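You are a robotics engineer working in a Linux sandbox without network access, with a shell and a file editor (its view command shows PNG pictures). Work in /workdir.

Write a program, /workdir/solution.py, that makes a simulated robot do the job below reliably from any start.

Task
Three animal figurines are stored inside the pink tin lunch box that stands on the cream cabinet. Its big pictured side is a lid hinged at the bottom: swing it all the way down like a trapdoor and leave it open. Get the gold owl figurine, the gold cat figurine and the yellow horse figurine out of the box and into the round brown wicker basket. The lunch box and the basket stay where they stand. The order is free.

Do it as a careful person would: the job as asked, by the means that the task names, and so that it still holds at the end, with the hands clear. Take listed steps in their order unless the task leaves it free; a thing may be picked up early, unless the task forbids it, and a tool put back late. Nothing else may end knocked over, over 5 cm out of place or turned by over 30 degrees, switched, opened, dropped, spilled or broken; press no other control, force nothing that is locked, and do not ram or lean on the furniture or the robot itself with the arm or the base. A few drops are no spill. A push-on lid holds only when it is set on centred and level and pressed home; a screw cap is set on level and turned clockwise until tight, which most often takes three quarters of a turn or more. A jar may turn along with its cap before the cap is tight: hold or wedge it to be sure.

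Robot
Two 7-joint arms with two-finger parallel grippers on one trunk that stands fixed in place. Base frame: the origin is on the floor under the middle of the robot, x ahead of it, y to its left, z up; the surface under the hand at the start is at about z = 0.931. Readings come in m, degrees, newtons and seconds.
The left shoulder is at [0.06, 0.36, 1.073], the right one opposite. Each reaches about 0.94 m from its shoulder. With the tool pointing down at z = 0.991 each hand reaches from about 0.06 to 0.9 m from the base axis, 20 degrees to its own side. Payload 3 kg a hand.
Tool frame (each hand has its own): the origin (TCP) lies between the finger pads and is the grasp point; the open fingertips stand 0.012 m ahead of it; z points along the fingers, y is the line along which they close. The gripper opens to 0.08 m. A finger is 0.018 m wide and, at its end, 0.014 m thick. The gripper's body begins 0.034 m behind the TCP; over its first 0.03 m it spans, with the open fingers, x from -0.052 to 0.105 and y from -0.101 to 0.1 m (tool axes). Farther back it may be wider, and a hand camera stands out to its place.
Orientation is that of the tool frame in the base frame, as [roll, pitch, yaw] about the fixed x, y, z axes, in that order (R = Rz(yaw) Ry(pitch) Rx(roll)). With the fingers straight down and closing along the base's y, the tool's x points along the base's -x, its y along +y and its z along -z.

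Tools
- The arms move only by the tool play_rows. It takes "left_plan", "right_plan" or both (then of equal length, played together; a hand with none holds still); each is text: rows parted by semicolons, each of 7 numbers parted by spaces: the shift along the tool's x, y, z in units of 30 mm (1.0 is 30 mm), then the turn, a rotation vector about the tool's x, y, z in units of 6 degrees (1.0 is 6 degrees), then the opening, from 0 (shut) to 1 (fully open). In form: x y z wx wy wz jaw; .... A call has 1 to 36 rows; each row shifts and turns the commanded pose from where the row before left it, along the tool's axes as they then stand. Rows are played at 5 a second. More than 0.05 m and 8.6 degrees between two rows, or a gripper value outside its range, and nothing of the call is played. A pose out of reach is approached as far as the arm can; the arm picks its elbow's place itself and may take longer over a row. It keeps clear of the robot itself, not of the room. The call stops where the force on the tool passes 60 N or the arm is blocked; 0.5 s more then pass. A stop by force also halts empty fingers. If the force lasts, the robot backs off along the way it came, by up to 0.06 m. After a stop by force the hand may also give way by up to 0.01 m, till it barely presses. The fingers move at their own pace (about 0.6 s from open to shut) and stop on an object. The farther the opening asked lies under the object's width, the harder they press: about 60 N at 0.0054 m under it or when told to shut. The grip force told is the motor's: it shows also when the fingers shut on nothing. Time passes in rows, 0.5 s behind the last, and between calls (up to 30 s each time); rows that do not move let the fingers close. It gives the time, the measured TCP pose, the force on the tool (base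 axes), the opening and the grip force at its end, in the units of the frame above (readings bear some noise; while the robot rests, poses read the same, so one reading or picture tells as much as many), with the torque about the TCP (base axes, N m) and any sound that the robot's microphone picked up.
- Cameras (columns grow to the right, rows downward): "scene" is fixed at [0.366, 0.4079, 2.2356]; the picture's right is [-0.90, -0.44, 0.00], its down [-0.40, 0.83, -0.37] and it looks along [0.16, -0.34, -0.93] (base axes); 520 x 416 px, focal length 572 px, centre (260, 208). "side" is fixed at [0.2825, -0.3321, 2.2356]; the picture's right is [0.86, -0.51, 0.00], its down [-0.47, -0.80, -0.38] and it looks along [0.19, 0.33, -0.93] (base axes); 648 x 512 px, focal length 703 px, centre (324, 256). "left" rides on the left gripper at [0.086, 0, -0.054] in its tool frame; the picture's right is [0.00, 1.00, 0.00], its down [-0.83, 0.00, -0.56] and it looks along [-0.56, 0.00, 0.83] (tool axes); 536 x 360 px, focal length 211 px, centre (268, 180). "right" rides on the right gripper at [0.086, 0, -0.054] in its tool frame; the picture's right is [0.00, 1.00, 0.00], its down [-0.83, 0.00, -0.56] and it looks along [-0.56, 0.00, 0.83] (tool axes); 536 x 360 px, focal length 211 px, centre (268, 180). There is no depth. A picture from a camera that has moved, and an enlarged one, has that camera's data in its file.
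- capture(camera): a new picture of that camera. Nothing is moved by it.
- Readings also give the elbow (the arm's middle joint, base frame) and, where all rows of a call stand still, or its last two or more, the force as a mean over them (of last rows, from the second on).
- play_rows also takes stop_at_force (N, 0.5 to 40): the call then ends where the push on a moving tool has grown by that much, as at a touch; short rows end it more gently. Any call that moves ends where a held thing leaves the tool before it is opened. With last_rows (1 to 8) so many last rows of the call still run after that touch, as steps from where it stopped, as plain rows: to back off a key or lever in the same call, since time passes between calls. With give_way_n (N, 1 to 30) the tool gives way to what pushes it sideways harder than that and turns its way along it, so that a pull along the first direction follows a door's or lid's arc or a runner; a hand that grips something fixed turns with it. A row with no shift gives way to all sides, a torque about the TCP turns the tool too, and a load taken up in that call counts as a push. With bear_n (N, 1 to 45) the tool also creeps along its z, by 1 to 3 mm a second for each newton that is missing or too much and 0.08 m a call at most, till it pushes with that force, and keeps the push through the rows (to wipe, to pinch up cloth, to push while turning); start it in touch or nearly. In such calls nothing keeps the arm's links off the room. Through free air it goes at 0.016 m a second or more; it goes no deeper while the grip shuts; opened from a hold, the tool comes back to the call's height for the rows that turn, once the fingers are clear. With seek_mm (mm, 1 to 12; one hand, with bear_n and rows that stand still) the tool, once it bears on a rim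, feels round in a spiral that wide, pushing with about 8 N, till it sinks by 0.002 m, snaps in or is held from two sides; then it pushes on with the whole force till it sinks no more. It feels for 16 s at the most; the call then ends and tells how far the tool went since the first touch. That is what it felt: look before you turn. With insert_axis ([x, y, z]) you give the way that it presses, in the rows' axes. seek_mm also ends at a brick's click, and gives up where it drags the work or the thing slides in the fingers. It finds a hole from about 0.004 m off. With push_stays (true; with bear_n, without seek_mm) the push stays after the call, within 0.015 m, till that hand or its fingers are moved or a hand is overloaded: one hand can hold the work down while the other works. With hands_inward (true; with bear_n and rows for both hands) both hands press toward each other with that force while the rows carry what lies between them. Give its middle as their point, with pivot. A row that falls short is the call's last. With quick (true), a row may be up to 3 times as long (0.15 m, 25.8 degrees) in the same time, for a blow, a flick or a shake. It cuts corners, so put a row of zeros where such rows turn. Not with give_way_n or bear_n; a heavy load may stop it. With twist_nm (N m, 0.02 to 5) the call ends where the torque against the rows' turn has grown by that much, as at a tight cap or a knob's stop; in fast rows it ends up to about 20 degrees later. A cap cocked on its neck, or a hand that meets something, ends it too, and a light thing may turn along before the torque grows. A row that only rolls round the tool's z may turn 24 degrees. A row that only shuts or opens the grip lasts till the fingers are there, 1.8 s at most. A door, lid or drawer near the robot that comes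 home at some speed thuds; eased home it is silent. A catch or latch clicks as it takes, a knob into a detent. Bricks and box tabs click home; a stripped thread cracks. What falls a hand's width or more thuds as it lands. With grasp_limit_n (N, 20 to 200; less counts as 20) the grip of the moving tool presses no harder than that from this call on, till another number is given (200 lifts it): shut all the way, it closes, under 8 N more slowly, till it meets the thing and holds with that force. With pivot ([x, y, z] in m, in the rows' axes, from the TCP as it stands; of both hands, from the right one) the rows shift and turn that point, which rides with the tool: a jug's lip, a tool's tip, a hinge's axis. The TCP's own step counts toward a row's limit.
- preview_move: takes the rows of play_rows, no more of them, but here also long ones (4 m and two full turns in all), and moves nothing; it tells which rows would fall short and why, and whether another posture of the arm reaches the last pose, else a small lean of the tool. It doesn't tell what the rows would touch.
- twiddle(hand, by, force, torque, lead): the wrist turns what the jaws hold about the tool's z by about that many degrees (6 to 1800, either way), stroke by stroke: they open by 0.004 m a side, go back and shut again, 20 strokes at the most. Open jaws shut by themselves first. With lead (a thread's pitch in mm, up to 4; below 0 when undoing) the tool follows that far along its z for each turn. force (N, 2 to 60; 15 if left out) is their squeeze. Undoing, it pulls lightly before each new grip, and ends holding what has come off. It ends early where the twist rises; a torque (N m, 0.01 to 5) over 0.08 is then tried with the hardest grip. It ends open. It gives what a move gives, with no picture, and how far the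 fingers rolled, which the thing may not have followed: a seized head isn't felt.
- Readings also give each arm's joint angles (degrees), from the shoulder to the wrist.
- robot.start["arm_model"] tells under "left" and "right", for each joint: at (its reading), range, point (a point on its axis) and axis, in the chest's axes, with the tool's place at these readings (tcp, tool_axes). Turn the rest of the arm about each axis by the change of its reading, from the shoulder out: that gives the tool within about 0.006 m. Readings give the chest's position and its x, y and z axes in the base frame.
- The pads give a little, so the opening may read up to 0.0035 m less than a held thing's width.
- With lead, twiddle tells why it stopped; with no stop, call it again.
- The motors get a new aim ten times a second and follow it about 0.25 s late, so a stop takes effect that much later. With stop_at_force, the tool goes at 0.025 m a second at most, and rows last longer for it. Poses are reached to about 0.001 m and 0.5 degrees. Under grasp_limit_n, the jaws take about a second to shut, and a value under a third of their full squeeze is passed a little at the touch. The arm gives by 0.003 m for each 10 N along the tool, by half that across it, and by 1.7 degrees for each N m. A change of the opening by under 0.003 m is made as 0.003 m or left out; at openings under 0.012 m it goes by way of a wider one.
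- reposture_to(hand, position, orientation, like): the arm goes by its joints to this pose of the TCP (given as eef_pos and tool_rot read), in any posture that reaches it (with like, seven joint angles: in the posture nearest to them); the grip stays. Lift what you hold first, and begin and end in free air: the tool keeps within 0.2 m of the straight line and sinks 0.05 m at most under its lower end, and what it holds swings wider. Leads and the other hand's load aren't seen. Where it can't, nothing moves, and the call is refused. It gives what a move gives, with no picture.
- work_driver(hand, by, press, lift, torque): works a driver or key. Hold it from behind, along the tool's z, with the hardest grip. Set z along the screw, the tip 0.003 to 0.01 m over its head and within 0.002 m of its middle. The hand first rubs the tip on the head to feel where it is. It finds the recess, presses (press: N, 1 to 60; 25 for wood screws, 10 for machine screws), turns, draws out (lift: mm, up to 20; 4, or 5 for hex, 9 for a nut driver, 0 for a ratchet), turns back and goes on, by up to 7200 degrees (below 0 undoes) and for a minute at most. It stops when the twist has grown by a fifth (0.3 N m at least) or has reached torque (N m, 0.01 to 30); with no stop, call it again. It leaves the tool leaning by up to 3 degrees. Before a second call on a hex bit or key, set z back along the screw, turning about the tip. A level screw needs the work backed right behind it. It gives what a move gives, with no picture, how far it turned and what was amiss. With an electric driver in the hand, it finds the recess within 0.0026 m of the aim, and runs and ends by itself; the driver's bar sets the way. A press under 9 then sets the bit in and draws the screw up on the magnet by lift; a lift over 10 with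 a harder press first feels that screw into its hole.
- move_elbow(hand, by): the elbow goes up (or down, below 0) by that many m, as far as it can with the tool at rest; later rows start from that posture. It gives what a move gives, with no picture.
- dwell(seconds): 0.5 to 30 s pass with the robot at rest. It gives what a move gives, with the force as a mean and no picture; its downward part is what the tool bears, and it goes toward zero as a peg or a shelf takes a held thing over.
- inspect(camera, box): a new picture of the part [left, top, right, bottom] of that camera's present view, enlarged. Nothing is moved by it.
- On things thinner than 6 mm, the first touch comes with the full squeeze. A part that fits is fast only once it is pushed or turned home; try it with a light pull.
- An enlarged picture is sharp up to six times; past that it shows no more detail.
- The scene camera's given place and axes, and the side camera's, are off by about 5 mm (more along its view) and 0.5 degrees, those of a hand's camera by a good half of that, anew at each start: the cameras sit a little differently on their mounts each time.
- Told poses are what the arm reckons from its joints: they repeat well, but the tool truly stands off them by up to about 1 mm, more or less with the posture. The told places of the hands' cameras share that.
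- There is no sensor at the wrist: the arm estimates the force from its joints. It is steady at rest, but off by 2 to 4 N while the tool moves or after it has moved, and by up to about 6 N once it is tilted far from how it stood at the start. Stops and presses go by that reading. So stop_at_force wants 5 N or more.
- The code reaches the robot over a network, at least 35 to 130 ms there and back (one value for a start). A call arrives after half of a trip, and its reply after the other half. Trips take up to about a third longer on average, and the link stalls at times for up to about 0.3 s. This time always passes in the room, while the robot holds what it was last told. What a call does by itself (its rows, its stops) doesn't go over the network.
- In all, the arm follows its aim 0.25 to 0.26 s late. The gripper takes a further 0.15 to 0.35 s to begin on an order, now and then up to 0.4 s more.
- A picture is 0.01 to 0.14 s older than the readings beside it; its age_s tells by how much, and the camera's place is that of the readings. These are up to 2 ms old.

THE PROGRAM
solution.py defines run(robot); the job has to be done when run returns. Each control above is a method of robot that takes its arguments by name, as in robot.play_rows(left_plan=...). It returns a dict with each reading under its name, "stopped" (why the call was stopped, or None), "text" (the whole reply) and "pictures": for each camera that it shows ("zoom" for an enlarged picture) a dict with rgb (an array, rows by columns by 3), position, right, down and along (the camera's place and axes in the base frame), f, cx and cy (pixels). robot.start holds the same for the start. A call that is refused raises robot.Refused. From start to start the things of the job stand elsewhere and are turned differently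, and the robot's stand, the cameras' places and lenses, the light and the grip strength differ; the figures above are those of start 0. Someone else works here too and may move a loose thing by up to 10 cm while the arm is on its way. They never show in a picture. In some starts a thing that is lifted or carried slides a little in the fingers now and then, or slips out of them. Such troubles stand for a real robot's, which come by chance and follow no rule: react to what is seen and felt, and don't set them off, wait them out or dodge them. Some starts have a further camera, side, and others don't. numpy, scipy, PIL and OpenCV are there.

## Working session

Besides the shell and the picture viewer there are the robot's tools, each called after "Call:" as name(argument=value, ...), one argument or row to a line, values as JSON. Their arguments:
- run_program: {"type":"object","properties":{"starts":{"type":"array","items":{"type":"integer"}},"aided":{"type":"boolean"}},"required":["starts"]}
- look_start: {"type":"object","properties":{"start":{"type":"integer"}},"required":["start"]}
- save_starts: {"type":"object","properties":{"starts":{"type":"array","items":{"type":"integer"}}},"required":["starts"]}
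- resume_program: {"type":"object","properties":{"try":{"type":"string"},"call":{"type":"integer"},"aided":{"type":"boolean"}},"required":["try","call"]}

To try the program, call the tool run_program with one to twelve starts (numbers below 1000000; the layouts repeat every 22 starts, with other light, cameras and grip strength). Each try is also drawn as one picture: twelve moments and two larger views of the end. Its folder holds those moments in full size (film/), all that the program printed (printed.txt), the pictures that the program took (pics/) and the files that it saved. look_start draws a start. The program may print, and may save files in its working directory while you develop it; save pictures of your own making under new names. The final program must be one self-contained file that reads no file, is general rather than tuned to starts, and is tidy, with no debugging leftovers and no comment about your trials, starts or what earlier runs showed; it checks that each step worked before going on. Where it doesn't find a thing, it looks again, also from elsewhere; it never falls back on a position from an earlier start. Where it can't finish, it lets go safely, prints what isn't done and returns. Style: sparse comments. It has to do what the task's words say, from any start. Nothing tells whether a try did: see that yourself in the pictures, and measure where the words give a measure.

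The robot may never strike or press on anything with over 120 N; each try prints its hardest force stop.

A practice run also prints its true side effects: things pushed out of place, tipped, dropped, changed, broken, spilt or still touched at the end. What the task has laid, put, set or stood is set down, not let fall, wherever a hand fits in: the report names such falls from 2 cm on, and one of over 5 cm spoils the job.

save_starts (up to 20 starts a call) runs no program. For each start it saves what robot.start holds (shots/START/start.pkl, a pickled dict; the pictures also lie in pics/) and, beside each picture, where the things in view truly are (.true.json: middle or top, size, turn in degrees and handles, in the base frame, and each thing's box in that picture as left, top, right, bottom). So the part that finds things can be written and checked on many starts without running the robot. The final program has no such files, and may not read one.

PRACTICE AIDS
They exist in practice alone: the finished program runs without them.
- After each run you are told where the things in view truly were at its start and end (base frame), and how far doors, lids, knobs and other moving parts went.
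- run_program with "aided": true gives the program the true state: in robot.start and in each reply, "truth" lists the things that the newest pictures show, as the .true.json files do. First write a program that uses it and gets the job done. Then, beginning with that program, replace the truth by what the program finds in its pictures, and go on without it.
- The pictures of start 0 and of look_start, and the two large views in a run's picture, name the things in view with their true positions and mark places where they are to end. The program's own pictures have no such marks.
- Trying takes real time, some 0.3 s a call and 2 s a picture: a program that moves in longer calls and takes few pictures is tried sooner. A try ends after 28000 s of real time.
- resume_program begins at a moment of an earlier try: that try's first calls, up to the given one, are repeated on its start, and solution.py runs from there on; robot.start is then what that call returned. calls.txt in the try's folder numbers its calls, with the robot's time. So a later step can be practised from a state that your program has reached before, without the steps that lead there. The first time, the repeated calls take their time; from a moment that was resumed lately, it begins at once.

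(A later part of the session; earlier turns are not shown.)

```bash
cd /workdir && grep -h 'LIDSTEP\|plan_lid' runs/011_start{51,45}/log.txt; for d in runs/011*; do echo $d; grep -h 'plan_transfer' $d/log.txt | cut -c16-100; grep -h '^refit' $d/log.txt | awk '{printf "%s %s/%s/%s; ", substr($3,1,3),$5,$7,$9}'; echo; done
```

```text
plan_lid  0.2s ((18, 0.04, 1), 'left')
LIDSTEP 3 [0.845, 0.091, 0.927] 21.1 0.0225
LIDSTEP 6 [0.846, 0.091, 0.927] 31.5 0.0225
LIDSTEP 10 [0.846, 0.091, 0.927] 44.9 0.0225
LIDSTEP 23 [0.854, 0.09, 0.927] 47.0 0.0798
LIDSTEP 28 [0.855, 0.09, 0.927] 59.4 0.0798
LIDSTEP 33 [0.855, 0.09, 0.927] 88.2 0.0798
LIDSTEP 37 [0.855, 0.09, 0.927] 88.2 0.0798
plan_lid  0.3s ((10, -0.075, 1), 'left')
LIDSTEP 3 [0.706, 0.132, 0.932] 21.6 0.0218
LIDSTEP 6 [0.706, 0.132, 0.932] 31.2 0.0218
LIDSTEP 10 [0.706, 0.132, 0.932] 44.2 0.0218
LIDSTEP 23 [0.706, 0.132, 0.932] 44.1 0.08
LIDSTEP 28 [0.706, 0.132, 0.932] 56.0 0.08
LIDSTEP 33 [0.706, 0.132, 0.932] 70.9 0.08
LIDSTEP 37 [0.706, 0.132, 0.932] 83.3 0.08
runs/011_start45
0.8s hand left lean 75 w 0.0109 open 0.0309 fall 0.000 cost 1.2 LID goal [0.552 0.101
2.7s hand left lean 10 w 0.0109 open 0.0309 fall 0.000 cost 1.0 BASKET goal [ 0.609 -
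1.7s hand right lean 75 w 0.0288 open 0.0368 fall 0.000 cost 1.8 LID goal [0.568 0.10
4.2s hand right lean 20 w 0.0288 open 0.0488 fall 0.000 cost 0.8 BASKET goal [ 0.633 
6.2s hand right lean 30 w 0.0286 open 0.0486 fall 0.003 cost 2.6 BASKET goal [ 0.635 
2.1s hand left lean 50 w 0.0333 open 0.0413 fall 0.000 cost 2.5 LID goal [0.571 0.099
4.5s hand left lean 10 w 0.0333 open 0.0533 fall 0.000 cost 0.9 BASKET goal [ 0.583 -
4.5s hand right lean 10 w 0.0332 open 0.0532 fall 0.000 cost 1.1 BASKET goal [ 0.584 
Box 0.81/43/1; Bas 0.96/76/1; Box 0.86/121/2; Bas 0.00/0/1; Bas 0.91/210/4; Box 1.00/16/1; Box 0.96/166/3; Bas 0.00/0/1; Bas 0.91/156/3; Box 0.95/85/1; Bas 0.91/43/1; Box 0.96/48/1; Bas 0.97/37/1; Bas 0.92/50/1; Box 1.00/33/1; Bas 0.85/52/1; Box 0.35/23/1; Box 0.90/182/3; Bas 0.00/0/1; Bas 0.88/167/3; Box 0.97/74/1; Bas 0.90/52/1; Box 0.92/36/1; Bas 0.00/0/1; Bas 0.88/156/3; Box 0.81/98/1; Bas 0.00/0/1; Bas 0.90/243/4; Box 0.86/140/2; Bas 0.00/0/1; Bas 0.92/191/4; Box 1.00/23/1; Box 0.90/212/3; Bas 0.00/0/1; Bas 0.89/156/3; Bas 0.93/30/1; Box 0.00/0/0; Box 0.88/170/3; Bas 1.00/41/1; Box 0.72/18/1; Box 0.87/292/4; Bas 0.83/120/2; Box 0.83/18/1; Box 0.90/177/3; Bas 0.00/0/1; Bas 0.84/156/3; Box 0.98/51/1; Bas 0.00/0/1; Bas 0.85/156/3; Box 0.96/49/1; Bas 0.92/25/1; Bas 0.82/181/3; Box 0.99/88/1; Bas 1.00/29/1; Box 0.95/150/2; Bas 0.00/0/1; Bas 0.81/237/4; Box 0.91/53/1; Bas 0.00/0/1; Bas 0.83/156/3; Bas 0.95/58/1; Box 0.00/0/0; Box 0.90/194/3; Bas 0.95/66/1; 
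runs/011_start47
0.8s hand right lean 45 w 0.0108 open 0.0308 fall 0.000 cost -0.4 LID goal [0.487 0.1
1.8s hand right lean 20 w 0.0108 open 0.0308 fall 0.000 cost 0.8 BASKET goal [ 0.815 
1.5s hand right lean 50 w 0.0284 open 0.0404 fall 0.000 cost 1.0 LID goal [0.497 0.17
2.6s hand right lean 20 w 0.0284 open 0.0484 fall 0.000 cost 1.1 BASKET goal [ 0.785 
1.3s hand left lean 45 w 0.0327 open 0.0387 fall 0.000 cost 2.7 LID goal [0.512 0.163
1.4s hand left lean 45 w 0.0324 open 0.0404 fall 0.000 cost 1.6 LID goal [0.519 0.163
2.3s hand right lean 30 w 0.0324 open 0.0524 fall 0.006 cost 3.2 BASKET goal [0.833 0
Box 0.81/42/1; Box 0.86/132/3; Bas 0.00/0/0; Bas 0.85/187/3; Box 0.88/85/2; Bas 0.87/46/1; Box 1.00/28/1; Bas 0.00/0/0; Bas 0.84/205/3; Box 0.98/52/1; Bas 0.00/0/0; Bas 0.82/238/3; Box 0.89/53/1; Bas 0.00/0/0; Bas 0.81/188/3; Bas 0.88/56/1; Box 0.00/0/1; Box 0.89/143/3; Bas 0.87/61/1; Box 0.94/17/1; Box 0.84/178/3; Bas 0.83/46/1; Box 0.89/45/1; Bas 0.00/0/0; Bas 0.79/224/3; Box 0.92/59/1; Bas 0.00/0/0; Bas 0.84/201/3; Bas 0.91/64/1; Box 0.00/0/1; Box 0.91/179/3; Bas 0.90/73/1; Box 0.00/0/1; Box 0.84/165/4; Bas 0.85/145/2; Box 0.44/16/1; Box 0.86/191/3; Bas 0.00/0/1; Bas 0.84/157/3; Box 0.93/94/2; Bas 0.84/37/1; Bas 0.81/232/4; Box 1.00/15/1; Box 0.85/190/3; Bas 0.00/0/1; Bas 0.85/157/3; Box 0.94/49/1; Bas 0.00/0/0; Bas 0.79/224/3; Box 0.93/40/1; Bas 0.00/0/1; Bas 0.84/157/3; Bas 1.00/36/1; Box 0.00/0/1; Box 0.85/148/3; Bas 1.00/42/1; 
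runs/011_start51
0.6s hand left lean 80 w 0.0110 open 0.0310 fall 0.000 cost 3.1 LID goal [0.696 0.058
1.5s hand right lean 10 w 0.0110 open 0.0310 fall 0.000 cost 1.0 BASKET goal [ 0.819 
1.6s hand left lean 50 w 0.0286 open 0.0366 fall 0.000 cost 2.2 LID goal [0.719 0.059
2.6s hand right lean 20 w 0.0286 open 0.0486 fall 0.000 cost 1.6 BASKET goal [ 0.797 
1.1s hand left lean 80 w 0.0329 open 0.0409 fall 0.000 cost 2.8 LID goal [0.721 0.057
4.3s hand right lean 10 w 0.0329 open 0.0529 fall 0.000 cost 1.9 BASKET goal [ 0.792 
Box 0.88/77/1; Bas 0.00/0/0; Bas 0.90/221/3; Box 0.82/89/2; Bas 0.00/0/1; Bas 0.81/231/4; Box 0.56/16/1; Box 0.85/186/3; Bas 0.00/0/1; Bas 0.85/150/3; Box 0.84/75/1; Bas 0.98/44/1; Box 0.94/47/1; Bas 0.85/40/1; Bas 0.92/38/1; Box 0.17/23/1; Box 0.88/186/3; Bas 0.98/48/1; Box 0.33/15/1; Box 0.81/189/3; Bas 0.77/35/1; Bas 0.85/184/3; Box 0.86/43/1; Bas 0.86/76/1; Box 0.90/59/1; Bas 0.00/0/1; Bas 0.91/150/3; Bas 0.92/65/1; Box 0.00/0/0; Box 0.81/274/3; Bas 0.90/72/1; Box 0.00/0/1; Box 0.89/194/3; Bas 0.00/0/1; Bas 0.87/150/3; Box 0.84/67/1; Bas 0.00/0/1; Bas 0.88/163/3; Box 0.92/50/1; Bas 0.00/0/1; Bas 0.87/150/3; Bas 0.98/61/1; Box 0.00/0/1; Box 0.95/146/3; Bas 0.94/69/1; Box 0.00/0/1; Box 0.91/242/4; Bas 0.94/120/2; 
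runs/011_start63
0.6s hand right lean 75 w 0.0111 open 0.0311 fall 0.000 cost 0.3 LID goal [ 0.623 -0.
1.8s hand right lean 0 w 0.0111 open 0.0311 fall 0.000 cost 1.0 BASKET goal [ 0.473 -
1.4s hand right lean 80 w 0.0294 open 0.0374 fall 0.000 cost 2.3 LID goal [ 0.635 -0.
2.6s hand right lean 10 w 0.0294 open 0.0494 fall 0.000 cost 0.9 BASKET goal [ 0.44  
1.1s hand right lean 80 w 0.0339 open 0.0399 fall 0.000 cost 3.0 LID goal [ 0.637 -0.
2.8s hand right lean 10 w 0.0339 open 0.0539 fall 0.000 cost 2.5 BASKET goal [ 0.43  
Box 0.78/45/1; Box 0.86/159/3; Bas 0.00/0/1; Bas 0.88/72/3; Box 0.90/103/2; Bas 0.00/0/2; Bas 0.83/78/4; Box 0.68/19/1; Box 0.87/165/3; Bas 0.00/0/1; Bas 0.91/74/3; Box 0.79/86/1; Bas 0.90/20/1; Bas 0.75/126/3; Box 1.00/30/1; Bas 1.00/19/1; Bas 0.89/102/3; Bas 1.00/42/1; Box 0.78/18/1; Box 0.85/213/3; Bas 0.98/45/1; Box 1.00/26/1; Bas 0.00/0/1; Bas 0.84/86/3; Box 0.94/71/1; Bas 0.82/34/1; Bas 0.76/135/3; Box 0.96/46/1; Bas 0.00/0/1; Bas 0.93/71/3; Bas 1.00/32/1; Box 0.00/0/0; Box 0.85/233/3; Bas 1.00/41/1; Box 0.59/22/1; Box 0.79/166/3; Bas 0.00/0/1; Bas 0.86/77/3; Box 0.86/71/1; Bas 0.00/0/1; Bas 0.80/101/3; Box 0.92/39/1; Bas 0.00/0/1; Bas 0.90/68/3; Bas 1.00/42/1; Box 0.62/21/1; Box 0.83/217/3; Bas 1.00/40/1; 
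```

```bash
cd /workdir && ls && ls dev && wc -l dev/p*.py && cat build.sh
```

```text
__pycache__
build.sh
dev
mont.py
pics
runs
shots
solution.py
start0
summ.py
v
aid_common.py
aid_job.py
base0.py
e1.py
e2.py
ed.py
harness.py
p1_geometry.py
p2_arm.py
p3_room.py
p4_rig.py
p5_plan.py
p6_sight.py
p7_watch.py
p8_job.py
pics.py
shelf.py
show.py
summ.sh
t1.py
t2.py
t3.py
t3b.py
t4.py
t5.py
t6.py
util.py
x_lid.py
  122 dev/p1_geometry.py
  138 dev/p2_arm.py
  292 dev/p3_room.py
  198 dev/p4_rig.py
  313 dev/p5_plan.py
  363 dev/p6_sight.py
  201 dev/p7_watch.py
  202 dev/p8_job.py
   15 dev/pics.py
 1844 total
#!/bin/bash
# ./build.sh [dev|<extra dev file>]
cd /workdir; cat dev/p[0-9]*.py > solution.py
if [ -n "$1" ]; then cat dev/aid_common.py dev/harness.py >> solution.py; [ "$1" != dev ] && cat dev/$1.py >> solution.py; fi
python -c "import ast;ast.parse(open('solution.py').read())" && wc -l solution.py
```

```bash
cd /workdir && cat dev/p1_geometry.py dev/p2_arm.py dev/p3_room.py
```

```text
"""Open the lunch box and move its three figurines into the basket."""
from dataclasses import dataclass, field, replace
from functools import partial
from itertools import product
from operator import attrgetter, itemgetter

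import cv2
import numpy as np
from scipy import ndimage
from scipy.linalg import block_diag
from scipy.spatial.transform import Rotation

EX, EY, UP = np.eye(3)
HANDS = ("left", "right")
FULL_OPEN = 0.08
TIP = 0.012
FINGER = 0.014
PARKED = np.array([-20.0, -63, 0, 143, 0, 100, -20])
ROUGH_TOP = 0.93
SCORE = itemgetter(0)


class Trouble(Exception):
    """A step didn't work."""


class Astray(Trouble):
    """The box or the basket has to be found anew."""


# ---------------------------------------------------------------- geometry

def norm(v):
    return np.sqrt(np.einsum("...i,...i", v, v))


def unit(v):
    return v / norm(v)[..., None]


def heading(degrees):
    a = np.radians(degrees)
    return np.stack([np.cos(a), np.sin(a), np.zeros_like(a)], -1)


def turn(axis, degrees):
    return Rotation.from_rotvec(np.multiply.outer(degrees, axis), degrees=True).as_matrix()


def pose(place, axes=np.eye(3)):
    out = np.zeros(np.broadcast_shapes(np.shape(place)[:-1], axes.shape[:-2]) + (4, 4))
    out[..., :3, :3], out[..., :3, 3], out[..., 3, 3] = axes, place, 1
    return out


def aim(place, z, x):
    z = unit(z)
    x = unit(x - z * (x @ z))
    return pose(place, np.column_stack([x, np.cross(z, x), z]))


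def shifted(frame, by):
    return pose(frame[..., :3, 3] + by, frame[..., :3, :3])


def to_world(frame, points):
    return points @ np.swapaxes(frame[..., :3, :3], -1, -2) + frame[..., None, :3, 3]


def to_local(frame, points):
    return (points - frame[:3, 3]) @ frame[:3, :3]


def twist(a, b):
    """Rotation vector in degrees that leads from frame a to frame b, in a's axes."""
    return Rotation.from_matrix(a[:3, :3].T @ b[:3, :3]).as_rotvec(degrees=True)


def between(a, b, count):
    share = np.arange(1, count + 1) / count
    places = a[:3, 3] + np.outer(share, b[:3, 3] - a[:3, 3])
    return list(pose(places, a[:3, :3] @ turn(twist(a, b), share)))


def row_of_balls(a, b, radius, count):
    return np.column_stack([np.linspace(a, b, count), np.full(count, radius)])


def block_distance(points, low, high):
    over = np.maximum(np.asarray(low) - points, points - np.asarray(high))
    deepest = np.maximum(np.maximum(over[..., 0], over[..., 1]), over[..., 2])
    return np.where(deepest > 0, norm(np.maximum(over, 0)), deepest)


def balls_distance(points, balls):
    gap = np.full(points.shape[:-1], np.inf)
    for ball in balls:
        gap = np.minimum(gap, norm(points - ball[:3]) - ball[3])
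    return gap


def ring_strokes(middle, radius, count):
    """Strokes are pairs of points close together; they stand for bits of an edge."""
    return middle + radius * heading(np.linspace(0, 360, count, endpoint=False)[:, None] + (0, 0.5))


def line_strokes(a, b, count):
    share = (np.arange(count) + 0.5)[:, None, None] / count + np.array([[0], [0.001]])
    return a + share * (b - a)


def block_strokes(low, high, eye, counts):
    """Strokes along a block's edges, and how many of the two faces at each are turned to the eye."""
    bounds, strokes, facing = np.array([low, high]), [], []
    for axis, i, j in product(range(3), (0, 1), (0, 1)):
        sides = np.roll([[0, i, j], [1, i, j]], axis, 1)
        ends = bounds[sides, range(3)]
        strokes.append(line_strokes(*ends, counts[axis]))
        facing += [np.delete((eye > ends[0]) == sides[0], axis).sum()] * counts[axis]
    return np.vstack(strokes), np.array(facing)


# ---------------------------------------------------------------- the robot's shape and kinematics

PALM = np.vstack(
    [row_of_balls((x, -0.092, -0.043), (x, 0.092, -0.043), 0.009, 19) for x in (-0.012, 0.012)]
    + [row_of_balls((0, -0.08, -0.058), (0, 0.08, -0.058), 0.024, 9),
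       row_of_balls((0, -0.075, -0.085), (0, 0.075, -0.085), 0.031, 6),
       row_of_balls((0, -0.075, -0.125), (0, 0.075, -0.125), 0.03, 4),
       row_of_balls((0, 0, -0.115), (0, 0, -0.15), 0.047, 2),
       row_of_balls((0.04, 0, -0.092), (0.07, 0, -0.077), 0.011, 3),
       [(0.092, 0, -0.065, 0.022)]]
    + [row_of_balls((-0.043, y, -0.051), (-0.043, y, -0.078), 0.011, 3) for y in (-0.009, 0.009)])
HAND_OUTLINE = np.vstack([
    row_of_balls((0, -0.08, -0.06), (0, 0.08, -0.06), 0.033, 6),
    row_of_balls((0, -0.07, -0.115), (0, 0.07, -0.115), 0.04, 2),
    row_of_balls((0, -0.045, -0.006), (0, 0.045, -0.006), 0.021, 4),
    [(0, 0, -0.125, 0.052), (0.092, 0, -0.065, 0.024), (-0.035, 0, -0.064, 0.03)]])


def finger_balls(opening):
    one = np.vstack(
        [row_of_balls((x, 0.007, 0.005), (x, 0.007, -0.005), 0.007, 3) for x in (-0.003, 0.003)]
        + [row_of_balls((x, 0.012, -0.013), (x, 0.021, -0.031), 0.006, 4) for x in (-0.004, 0.004)]
        + [row_of_balls((x, 0.003, 0.009), (x, 0.011, 0.009), 0.003, 2) for x in (-0.006, 0.006)])
    one[:, 1] += opening / 2
    return np.vstack([one, one * (1, -1, 1, 1)])


@dataclass
class Fingers:
    """The edges of the pads and fingers as the hand's own camera sees them."""
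    tool: np.ndarray
    opening: float
    CORNERS = np.array([(9, 1, 7.9), (9, 9.4, 8), (9, 8.9, -6.6), (-9, 8.6, -6.8), (-9, 1, -6.7),
                        (9, 17.3, -9.8), (9, 28.3, -25.5)]) / 1000

    def changed(self, by):
        return Fingers(self.tool, self.opening + by[0])

    def outline(self, _eye):
        corners = self.CORNERS + self.opening / 2 * EY
        one = np.vstack([line_strokes(corners[i], corners[i + 1], 6) for i in (0, 1, 2, 3, 5)])
        return to_world(self.tool, np.vstack([one, one * (1, -1, 1)])), np.ones(2 * len(one), bool)


class Arm:
    """Kinematics of one arm, for many postures (rows of joint angles in degrees) at once."""

    def __init__(self, hand, start):
        model = start["arm_model"][hand]
        chest = pose(start["chest position"], np.array(start["chest axes"]).T)
        self.zero = np.array(model["at"])
        self.low, self.high = np.array(model["range"]).T
        self.points = to_world(chest, np.array(model["point"]))
        self.axes = unit(np.array(model["axis"]) @ chest[:3, :3].T)
        x, _, z = np.array(model["tool_axes"])
        self.tool = chest @ aim(model["tcp"], z, x)
        self.shoulder = self.points[0]
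        self.side = np.sign(self.shoulder[1])
        self.links = self.link_balls()
        self.radii = np.concatenate([balls[:, 3] for _, balls in self.links])
        self.stock = np.random.default_rng(1).uniform((-70, -70, -100, 30, -160, -25, self.low[6]),
                                                      (110, 85, 100, 168, 160, 150, self.high[6]), (80000, 7))
        tools = self.tool_at(self.stock)
        useful = (tools[:, 0, 3] > 0.1) & (np.abs(tools[:, 2, 3] - self.shoulder[2] - 0.1) < 0.35)
        self.stock, self.keys = self.stock[useful], self.key(tools[useful])

    @staticmethod
    def key(tools):
        return np.hstack([tools[:, :3, 3], 0.25 * tools[:, :3, 2], 0.12 * tools[:, :3, 0]])

    def guesses(self, goals, count):
        """For each goal, stock postures that bring the tool near it."""
        apart = (self.keys ** 2).sum(1) - 2 * self.key(goals) @ self.keys.T
        return self.stock[np.argpartition(apart, count, axis=1)[:, :count]]

    def within_reach(self, tools):
        z = tools[..., :3, 2]
        wrist = tools[..., :3, 3] - 0.207 * z - self.shoulder
        along = (wrist * z).sum(-1)
        return np.hypot(along, norm(wrist - along[..., None] * z) - 0.088) < 0.715

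    def link_balls(self):
        shoulder, _, upper, elbow, wrist, _, _ = self.points
        along = self.axes[4] * np.sign(self.axes[4] @ (wrist - elbow))
        bulge = -self.side * self.axes[5]
        tcp, z = self.tool[:3, 3], self.tool[:3, 2]
        hand = np.column_stack([to_world(self.tool, HAND_OUTLINE[:, :3]), HAND_OUTLINE[:, 3]])
        return [
            (2, row_of_balls(shoulder, upper, 0.07, 4)),
            (3, row_of_balls(elbow - 0.055 * self.axes[3], elbow + 0.055 * self.axes[3], 0.065, 2)),
            (4, row_of_balls(wrist - 0.33 * along, wrist - 0.21 * along, 0.06, 3)),
            (4, row_of_balls(wrist - 0.17 * along + 0.04 * bulge, wrist - 0.07 * along + 0.08 * bulge, 0.047, 3)),
            (4, row_of_balls(wrist, wrist + 0.08 * bulge, 0.055, 3)),
            (5, row_of_balls(tcp - 0.17 * z, tcp - 0.25 * z, 0.049, 3)),
            (6, hand)]

    def chain(self, q):
        frames, frame = [], np.eye(4)
        for axis, point, angle in zip(self.axes, self.points, np.radians(q - self.zero).T):
            cross = np.cross(np.eye(3), axis)
            rotation = (np.eye(3) + np.multiply.outer(np.sin(angle), cross)
                        + np.multiply.outer(1 - np.cos(angle), cross @ cross))
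            frame = frame @ pose(point - rotation @ point, rotation)
            frames.append(frame)
        return frames

    def tool_at(self, q):
        return self.chain(q)[-1] @ self.tool

    def centres(self, q):
        frames = self.chain(q)
        return np.concatenate([to_world(frames[i], balls[:, :3]) for i, balls in self.links], -2)

    def solve(self, q, goals, rounds):
        """Damped least squares from the postures q; also tells which of them arrived."""
        for _ in range(rounds):
            frames = self.chain(q)
            tool = frames[-1] @ self.tool
            spin = Rotation.from_matrix(goals[:, :3, :3] @ np.swapaxes(tool[:, :3, :3], 1, 2)).as_rotvec()
            error = np.hstack([goals[:, :3, 3] - tool[:, :3, 3], 0.3 * spin])
            jacobian = np.empty((len(q), 7, 6))
            for i, frame in enumerate(frames):
                axis = frame[:, :3, :3] @ self.axes[i]
                lever = tool[:, :3, 3] - frame[:, :3, :3] @ self.points[i] - frame[:, :3, 3]
                jacobian[:, i] = np.hstack([np.cross(axis, lever), 0.3 * axis])
            damping = (1e-5 + 0.1 * norm(error) ** 2)[:, None, None] * np.eye(6)
            weights = np.linalg.solve(np.swapaxes(jacobian, 1, 2) @ jacobian + damping, error[..., None])
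            q = np.clip(q + np.degrees(jacobian @ weights)[..., 0], self.low + 4, self.high - 4)
        return q, norm(error) < 0.001

    def strain(self, q):
        """Grows near joint limits, at full stretch and with a low elbow."""
        margin = np.minimum(q - self.low, self.high - q)
        elbow = to_world(self.chain(q)[2], self.points[3:4])[:, 0, 2] - self.shoulder[2]
        return ((np.maximum(1 - margin / 25, 0) ** 2).sum(1) + 2 * np.maximum((55 - q[:, 3]) / 25, 0) ** 2
                + 4 * np.maximum(0.18 - elbow, 0))


# ---------------------------------------------------------------- the things of the job

@dataclass
class Grip:
    point: tuple
    width: float
    across: tuple = None  # closing direction; None for a round part
    cost: float = 0.0


@dataclass
class Shape:
    """A figurine at nominal size: a round foot and ellipsoids (middle, half axes, pitch); it faces +x."""
    foot_radius: float
    foot_height: float
    parts: list
    grips: list

    def __post_init__(self):
        half = self.foot_height / 2
        rim = heading(np.arange(0, 360, 30.0)) * (self.foot_radius - half) + half * UP
        balls = [np.column_stack([rim, np.full(len(rim), half)])]
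        for middle, size, pitch in self.parts:
            longest, radius = np.argmax(size), np.sort(size)[1]
            reach = turn(EY, pitch)[:, longest] * (size[longest] - radius) * 0.8
            count = 1 if size[longest] < 1.2 * radius else 2 if size[longest] < 2.5 * radius else 3
            balls.append(row_of_balls(middle - reach * (count > 1), middle + reach, radius, count))
        self.balls = np.vstack(balls)
        self.middles = np.array([middle for middle, _, _ in self.parts])
        self.stretches = np.array([turn(EY, pitch) * size for _, size, pitch in self.parts])
        self.shrinks = np.linalg.inv(self.stretches)
        counts = [int(4 + 550 * size.sum()) for _, size, _ in self.parts]
        self.owners = np.repeat(np.arange(len(counts)), counts)
        self.circles = np.vstack([ring_strokes(0, 1, count) for count in counts])

    def outline(self, eye):
        """Strokes round each part and round the foot, and which of them lie on the silhouette."""
        eyes = np.einsum("pij,pj->pi", self.shrinks, eye - self.middles)
        near = 1 / norm(eyes)[:, None] ** 2
        side = unit(np.cross(eyes, (0.1, 0.2, 1))) * np.sqrt(np.maximum(1 - near, 0.01))
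        centres, firsts, seconds = np.einsum("pij,kpj->kpi", self.stretches,
                                             [eyes * near, side, np.cross(unit(eyes), side)])[:, self.owners, None]
        body = (self.middles[self.owners, None] + centres
                + self.circles[..., :1] * firsts + self.circles[..., 1:2] * seconds)
        rings = [ring_strokes(self.foot_height * UP, self.foot_radius, 32),
                 ring_strokes(0, self.foot_radius, 32)[:, ::-1]]
        strokes = np.vstack([body, *rings])
        rays = unit((strokes[:, 0] - eye) @ np.swapaxes(self.shrinks, 1, 2))
        covered = (norm(eyes)[:, None] ** 2 - np.einsum("pni,pi->pn", rays, eyes) ** 2 < 0.98).any(0)
        wall = rings[1][:, 1] @ eye > self.foot_radius ** 2
        rims = np.concatenate([wall != (eye[2] > self.foot_height), wall != (eye[2] < 0)])
        flipped = len(body) + np.flatnonzero(np.tile(wall, 2))
        strokes[flipped] = strokes[flipped, ::-1]
        return strokes, np.append(np.ones(len(body), bool), rims) & ~covered


def parts(*rows):
    """Ellipsoids given in mm; one on the left side stands for a pair."""
    return [(np.array([x, side, z]) / 1000, np.array(size) / 1000, pitch)
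            for (x, y, z), size, pitch in rows for side in sorted({y, -abs(y)})]


SHAPES = {
    "horse": Shape(0.0207, 0.006,
                   parts(((0.5, 0, 41.5), (23.5, 8.7, 9), 0), ((16.5, 0, 58), (9, 5, 16), 28),
                         ((31, 0, 70), (13, 4.5, 6), 21), ((21, 3.5, 78), (1.8, 1.4, 4), 0),
                         ((16.3, 5.4, 23), (2.7, 3, 17), 0), ((-15, 5.4, 23), (2.7, 3, 17), 0),
                         ((-22, 0, 36.5), (2.6, 2, 11), 0), ((0, 0, 47.5), (6, 8.7, 4.3), 0)),
                   [Grip((0.021, 0, 0.063), 0.011, EY), Grip((0.005, 0, 0.043), 0.017, EY),
                    Grip((0, 0, 0.042), 0.048, EX, 2)]),
    "cat": Shape(0.0232, 0.0075,
                 parts(((-2, 0, 31.7), (18.7, 17.3, 26), 0), ((5.6, 0, 67.5), (13.5, 14.5, 13), 0),
                       ((5, 9, 83), (3, 3.3, 7.7), 0), ((15.7, 7, 21), (4.4, 3.7, 14.4), 0),
                       ((-17.5, -13, 30), (2.7, 2.5, 20), 0)),
                 [Grip((0.0056, 0, 0.0665), 0.029), Grip((-0.002, 0, 0.033), 0.035)]),
    "owl": Shape(0.0203, 0.0075,
                 parts(((0, 0, 32), (17, 18.7, 25.4), 0), ((1.3, 0, 63.5), (14.8, 16.7, 14), 0),
                       ((0.6, 12.5, 78), (2.3, 2.5, 6.5), 0), ((14, 8, 65), (2.7, 5.7, 6.3), 0)),
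                 [Grip((0.0013, 0, 0.0635), 0.0335), Grip((0, 0, 0.032), 0.037)]),
}


@dataclass
class Figure:
    name: str
    frame: np.ndarray
    scale: float = 1.0

    @property
    def shape(self):
        return SHAPES[self.name]

    @property
    def middle(self):
        return self.frame[:3, 3] + 0.036 * self.scale * self.frame[:3, 2]

    @property
    def upright(self):
        return self.frame[2, 2] > 0.95

    def balls(self):
        balls = self.shape.balls * self.scale
        return np.column_stack([to_world(self.frame, balls[:, :3]), balls[:, 3]])

    def shifted(self, by):
        return Figure(self.name, shifted(self.frame, by), self.scale)

    def changed(self, by):
        axes = turn(by[3:6], 1) @ self.frame[:3, :3]
        place = self.middle + by[:3] - 0.036 * self.scale * axes[:, 2]
        return Figure(self.name, pose(place, axes), self.scale + by[6])

    def outline(self, eye):
        strokes, shown = self.shape.outline(to_local(self.frame, eye) / self.scale)
        return to_world(self.frame, strokes * self.scale), shown


@dataclass
class Box:
    """Its frame lies in the middle of the hinge, x into the box, z up. Sizes are nominal, times scale."""
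    frame: np.ndarray
    scale: float
    angle: float
    HALF, FRONT, BACK, TOP, LID, WALL, HINGE = 0.1065, 0.0032, 0.0873, 0.1706, 0.1706, 0.0013, 0.005

    def up_lid(self, angle):
        return self.frame[:3, :3] @ turn(EY, -angle) @ UP

    def lid_frame(self):
        return self.frame @ pose(np.zeros(3), turn(EY, -self.angle))

    def point(self, *local):
        return self.frame[:3, 3] + self.frame[:3, :3] @ local

    def inland(self, points):
        """How far the points lie inside the ground plan of the box and its open lid."""
        x, y, _ = np.moveaxis(to_local(self.frame, points) / self.scale, -1, 0)
        return np.minimum.reduce([x + self.LID, self.BACK - x, self.HALF - np.abs(y)])

    def holds(self, figure):
        return self.inland(figure.middle) > 0 and to_local(self.frame, figure.middle)[0] > -0.025

    def distance(self, points):
        local = to_local(self.frame, points) / self.scale
        low, high = np.array([(self.FRONT, -self.HALF, -self.HINGE), (self.BACK, self.HALF, self.TOP)])
        hollow = block_distance(local, low + (-1, 0.003, 0.003), high - 0.003)
        walls = np.maximum(block_distance(local, low, high), -hollow)
        walls = np.where(hollow < 0, np.hypot(hollow, np.maximum(self.FRONT - local[..., 0], 0)), walls)
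        handle = block_distance(local, (0.04, -0.048, self.TOP), (0.05, 0.048, self.TOP + 0.029))
        return np.minimum(walls, handle) * self.scale

    def lid_distance(self, points):
        local = to_local(self.lid_frame(), points) / self.scale
        return block_distance(local, (-0.002, -self.HALF, 0), (0.002, self.HALF, self.LID)) * self.scale

    def changed(self, by):
        frame = pose(self.frame[:3, 3] + by[:3], turn(UP, by[3]) @ self.frame[:3, :3])
        return Box(frame, self.scale + by[4], self.angle + by[5])

    def outline(self, eye):
        """Strokes along the edges, and which of them can show from the eye."""
        body, facing = block_strokes((self.FRONT, -self.HALF, -self.HINGE), (self.BACK, self.HALF, self.TOP),
                                     to_local(self.frame, eye) / self.scale, (7, 14, 12))
        near_rim = (body[:, 0, 0] == self.FRONT) & (facing == 2)
        body[near_rim] = np.clip(body[near_rim], (0, self.WALL - self.HALF, -1),
                                 (1, self.HALF - self.WALL, self.TOP - self.WALL))
        shown = (facing > 0) & (body[:, 0, 2] > 0)
        lid, facing = block_strokes((-self.WALL, -self.HALF, 0), (self.WALL, self.HALF, self.LID),
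                                    to_local(self.lid_frame(), eye) / self.scale, (0, 14, 12))
        return (np.vstack([to_world(self.frame, body * self.scale), to_world(self.lid_frame(), lid * self.scale)]),
                np.append(shown, (facing == 1) & (lid[:, 0, 2] > 0)))


@dataclass
class Basket:
    foot: np.ndarray
    radius: float
    height: float
    TAPER, FLOOR, WALL = 0.81, 0.005, 0.004

    def holds(self, figure):
        offset = figure.middle - self.foot
        return norm(offset[:2]) < 0.8 * self.radius and offset[2] < self.height

    def distance(self, points):
        local = points - self.foot
        flat = np.stack([norm(local[..., :2]), local[..., 2]], -1)
        half = self.WALL / 2
        base = np.array([self.TAPER * self.radius - half, 0])
        wall = np.array([self.radius - half, self.height - half]) - base
        share = np.clip((flat - base) @ wall / (wall @ wall), 0, 1)
        return norm(flat - base - share[..., None] * wall) - half

    def changed(self, by):
        return Basket(self.foot + (*by[:2], 0), self.radius + by[2], self.height + by[3])

    def outline(self, eye):
        """The outer edge of the far rim, the inner edge of the near one, and the wall's outline."""
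        top, away = self.foot + self.height * UP, eye - self.foot
        level = self.radius * (self.TAPER + (1 - self.TAPER) * away[2] / self.height)
        grazing = np.degrees(np.arccos(min(level / norm(away[:2]), 1)))
        bearing = np.degrees(np.arctan2(away[1], away[0]))
        rings = [ring_strokes(top, self.radius, 48), ring_strokes(top, self.radius - self.WALL, 48),
                 ring_strokes(self.foot, self.TAPER * self.radius, 48)]
        near = np.abs((np.arange(48) * 7.5 - bearing + 180) % 360 - 180) < grazing
        sides = [line_strokes(self.foot + self.TAPER * self.radius * side, top + self.radius * side, 6)
                 for side in heading(bearing + np.array([-grazing, grazing]))]
        return np.vstack(rings + sides), np.concatenate([~near, near, near, np.full(12, grazing > 25)])


@dataclass
class Room:
    """What the arms have to keep clear of. The shelf fills x > 0, y > 0 of its frame."""
    table: float
    box: Box = None
    basket: Basket = None
    shelf: np.ndarray = None
    figures: dict = field(default_factory=dict)
    top: np.ndarray = None  # a frame on the cabinet's top
    edges: tuple = None  # its front, back and right edge in that frame
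    with_lid: bool = True

    def without(self, name):
        return replace(self, figures={key: figure for key, figure in self.figures.items() if key != name})

    def with_thing(self, thing):
        if isinstance(thing, Figure):
            return self.without(thing.name)
        return replace(self, box=thing) if isinstance(thing, Box) else replace(self, basket=None)

    def move_box(self, box):
        """Figurines go along with a clear shift; a slight one is taken as a better measurement."""
        for name, figure in self.figures.items():
            if self.box.inland(figure.middle) > 0 and norm(box.frame[:3, 3] - self.box.frame[:3, 3]) > 0.012:
                self.figures[name] = replace(figure, frame=box.frame @ np.linalg.inv(self.box.frame) @ figure.frame)
        self.box, self.table = box, box.frame[2, 3] - Box.HINGE

    def move_basket(self, basket):
        for name, figure in self.figures.items():
            if self.basket.holds(figure):
                self.figures[name] = figure.shifted(basket.foot - self.basket.foot)
        self.basket = basket

    def shelf_distance(self, points):
        if self.shelf is None:
            return np.full(points.shape[:-1], np.inf)
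        return block_distance(to_local(self.shelf, points), (0, 0, -3), (3, 3, 3))

    def distance(self, points, floors=True):
        flat = points.reshape(-1, 3)
        gap = self.shelf_distance(flat)
        if floors:
            gap = np.minimum(gap, flat[:, 2] - self.table)
        things = [(f.middle, 0.15, lambda p, balls=f.balls(): balls_distance(p, balls)) for f in self.figures.values()]
        if self.box:
            things.append((self.box.frame[:3, 3], 0.36, self.box.distance))
            if self.with_lid and floors:
                things.append((self.box.frame[:3, 3], 0.34, self.box.lid_distance))
        if self.basket:
            things.append((self.basket.foot, 0.26, self.basket.distance))
        for middle, reach, distance in things:
            near = norm(flat - middle) < reach
            gap[near] = np.minimum(gap[near], distance(flat[near]))
        return gap.reshape(points.shape[:-1])

    def level(self, points):
        """Height of what a thing at each of the points would rest on."""
        x = to_local(self.box.frame, points)[..., 0]
        on_tin = np.where(x > 0, 0.002, Box.HINGE + 0.001 - x * np.cos(np.radians(self.box.angle)))
        in_basket = norm((points - self.basket.foot)[..., :2]) < self.basket.radius
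        return self.table + np.where(in_basket, Basket.FLOOR, on_tin * (self.box.inland(points) > 0))

    def inland(self, points):
        """How far the points lie inside the edges of the cabinet's top, or of the open lid."""
        x, y, _ = np.moveaxis(to_local(self.top, points), -1, 0)
        front, back, right = self.edges
        return np.maximum(np.minimum.reduce([x - front, back - x, y - right]), self.box.inland(points))

    def shows(self, eye, points):
        """Which of the points aren't hidden from the eye."""
        way, gone, free = unit(eye - points), np.full(len(points), 0.005), np.ones(len(points), bool)
        things = replace(self, table=-1.0, shelf=None)
        for _ in range(24):
            gap = things.distance(points + np.minimum(gone, norm(eye - points))[:, None] * way)
            free &= gap > 0.0004
            gone += np.maximum(gap, 0.0025)
        return free

    def clearance(self, tools, balls, floors=True):
        return (self.distance(to_world(tools, balls[:, :3]), floors) - balls[:, 3]).min(-1)
```

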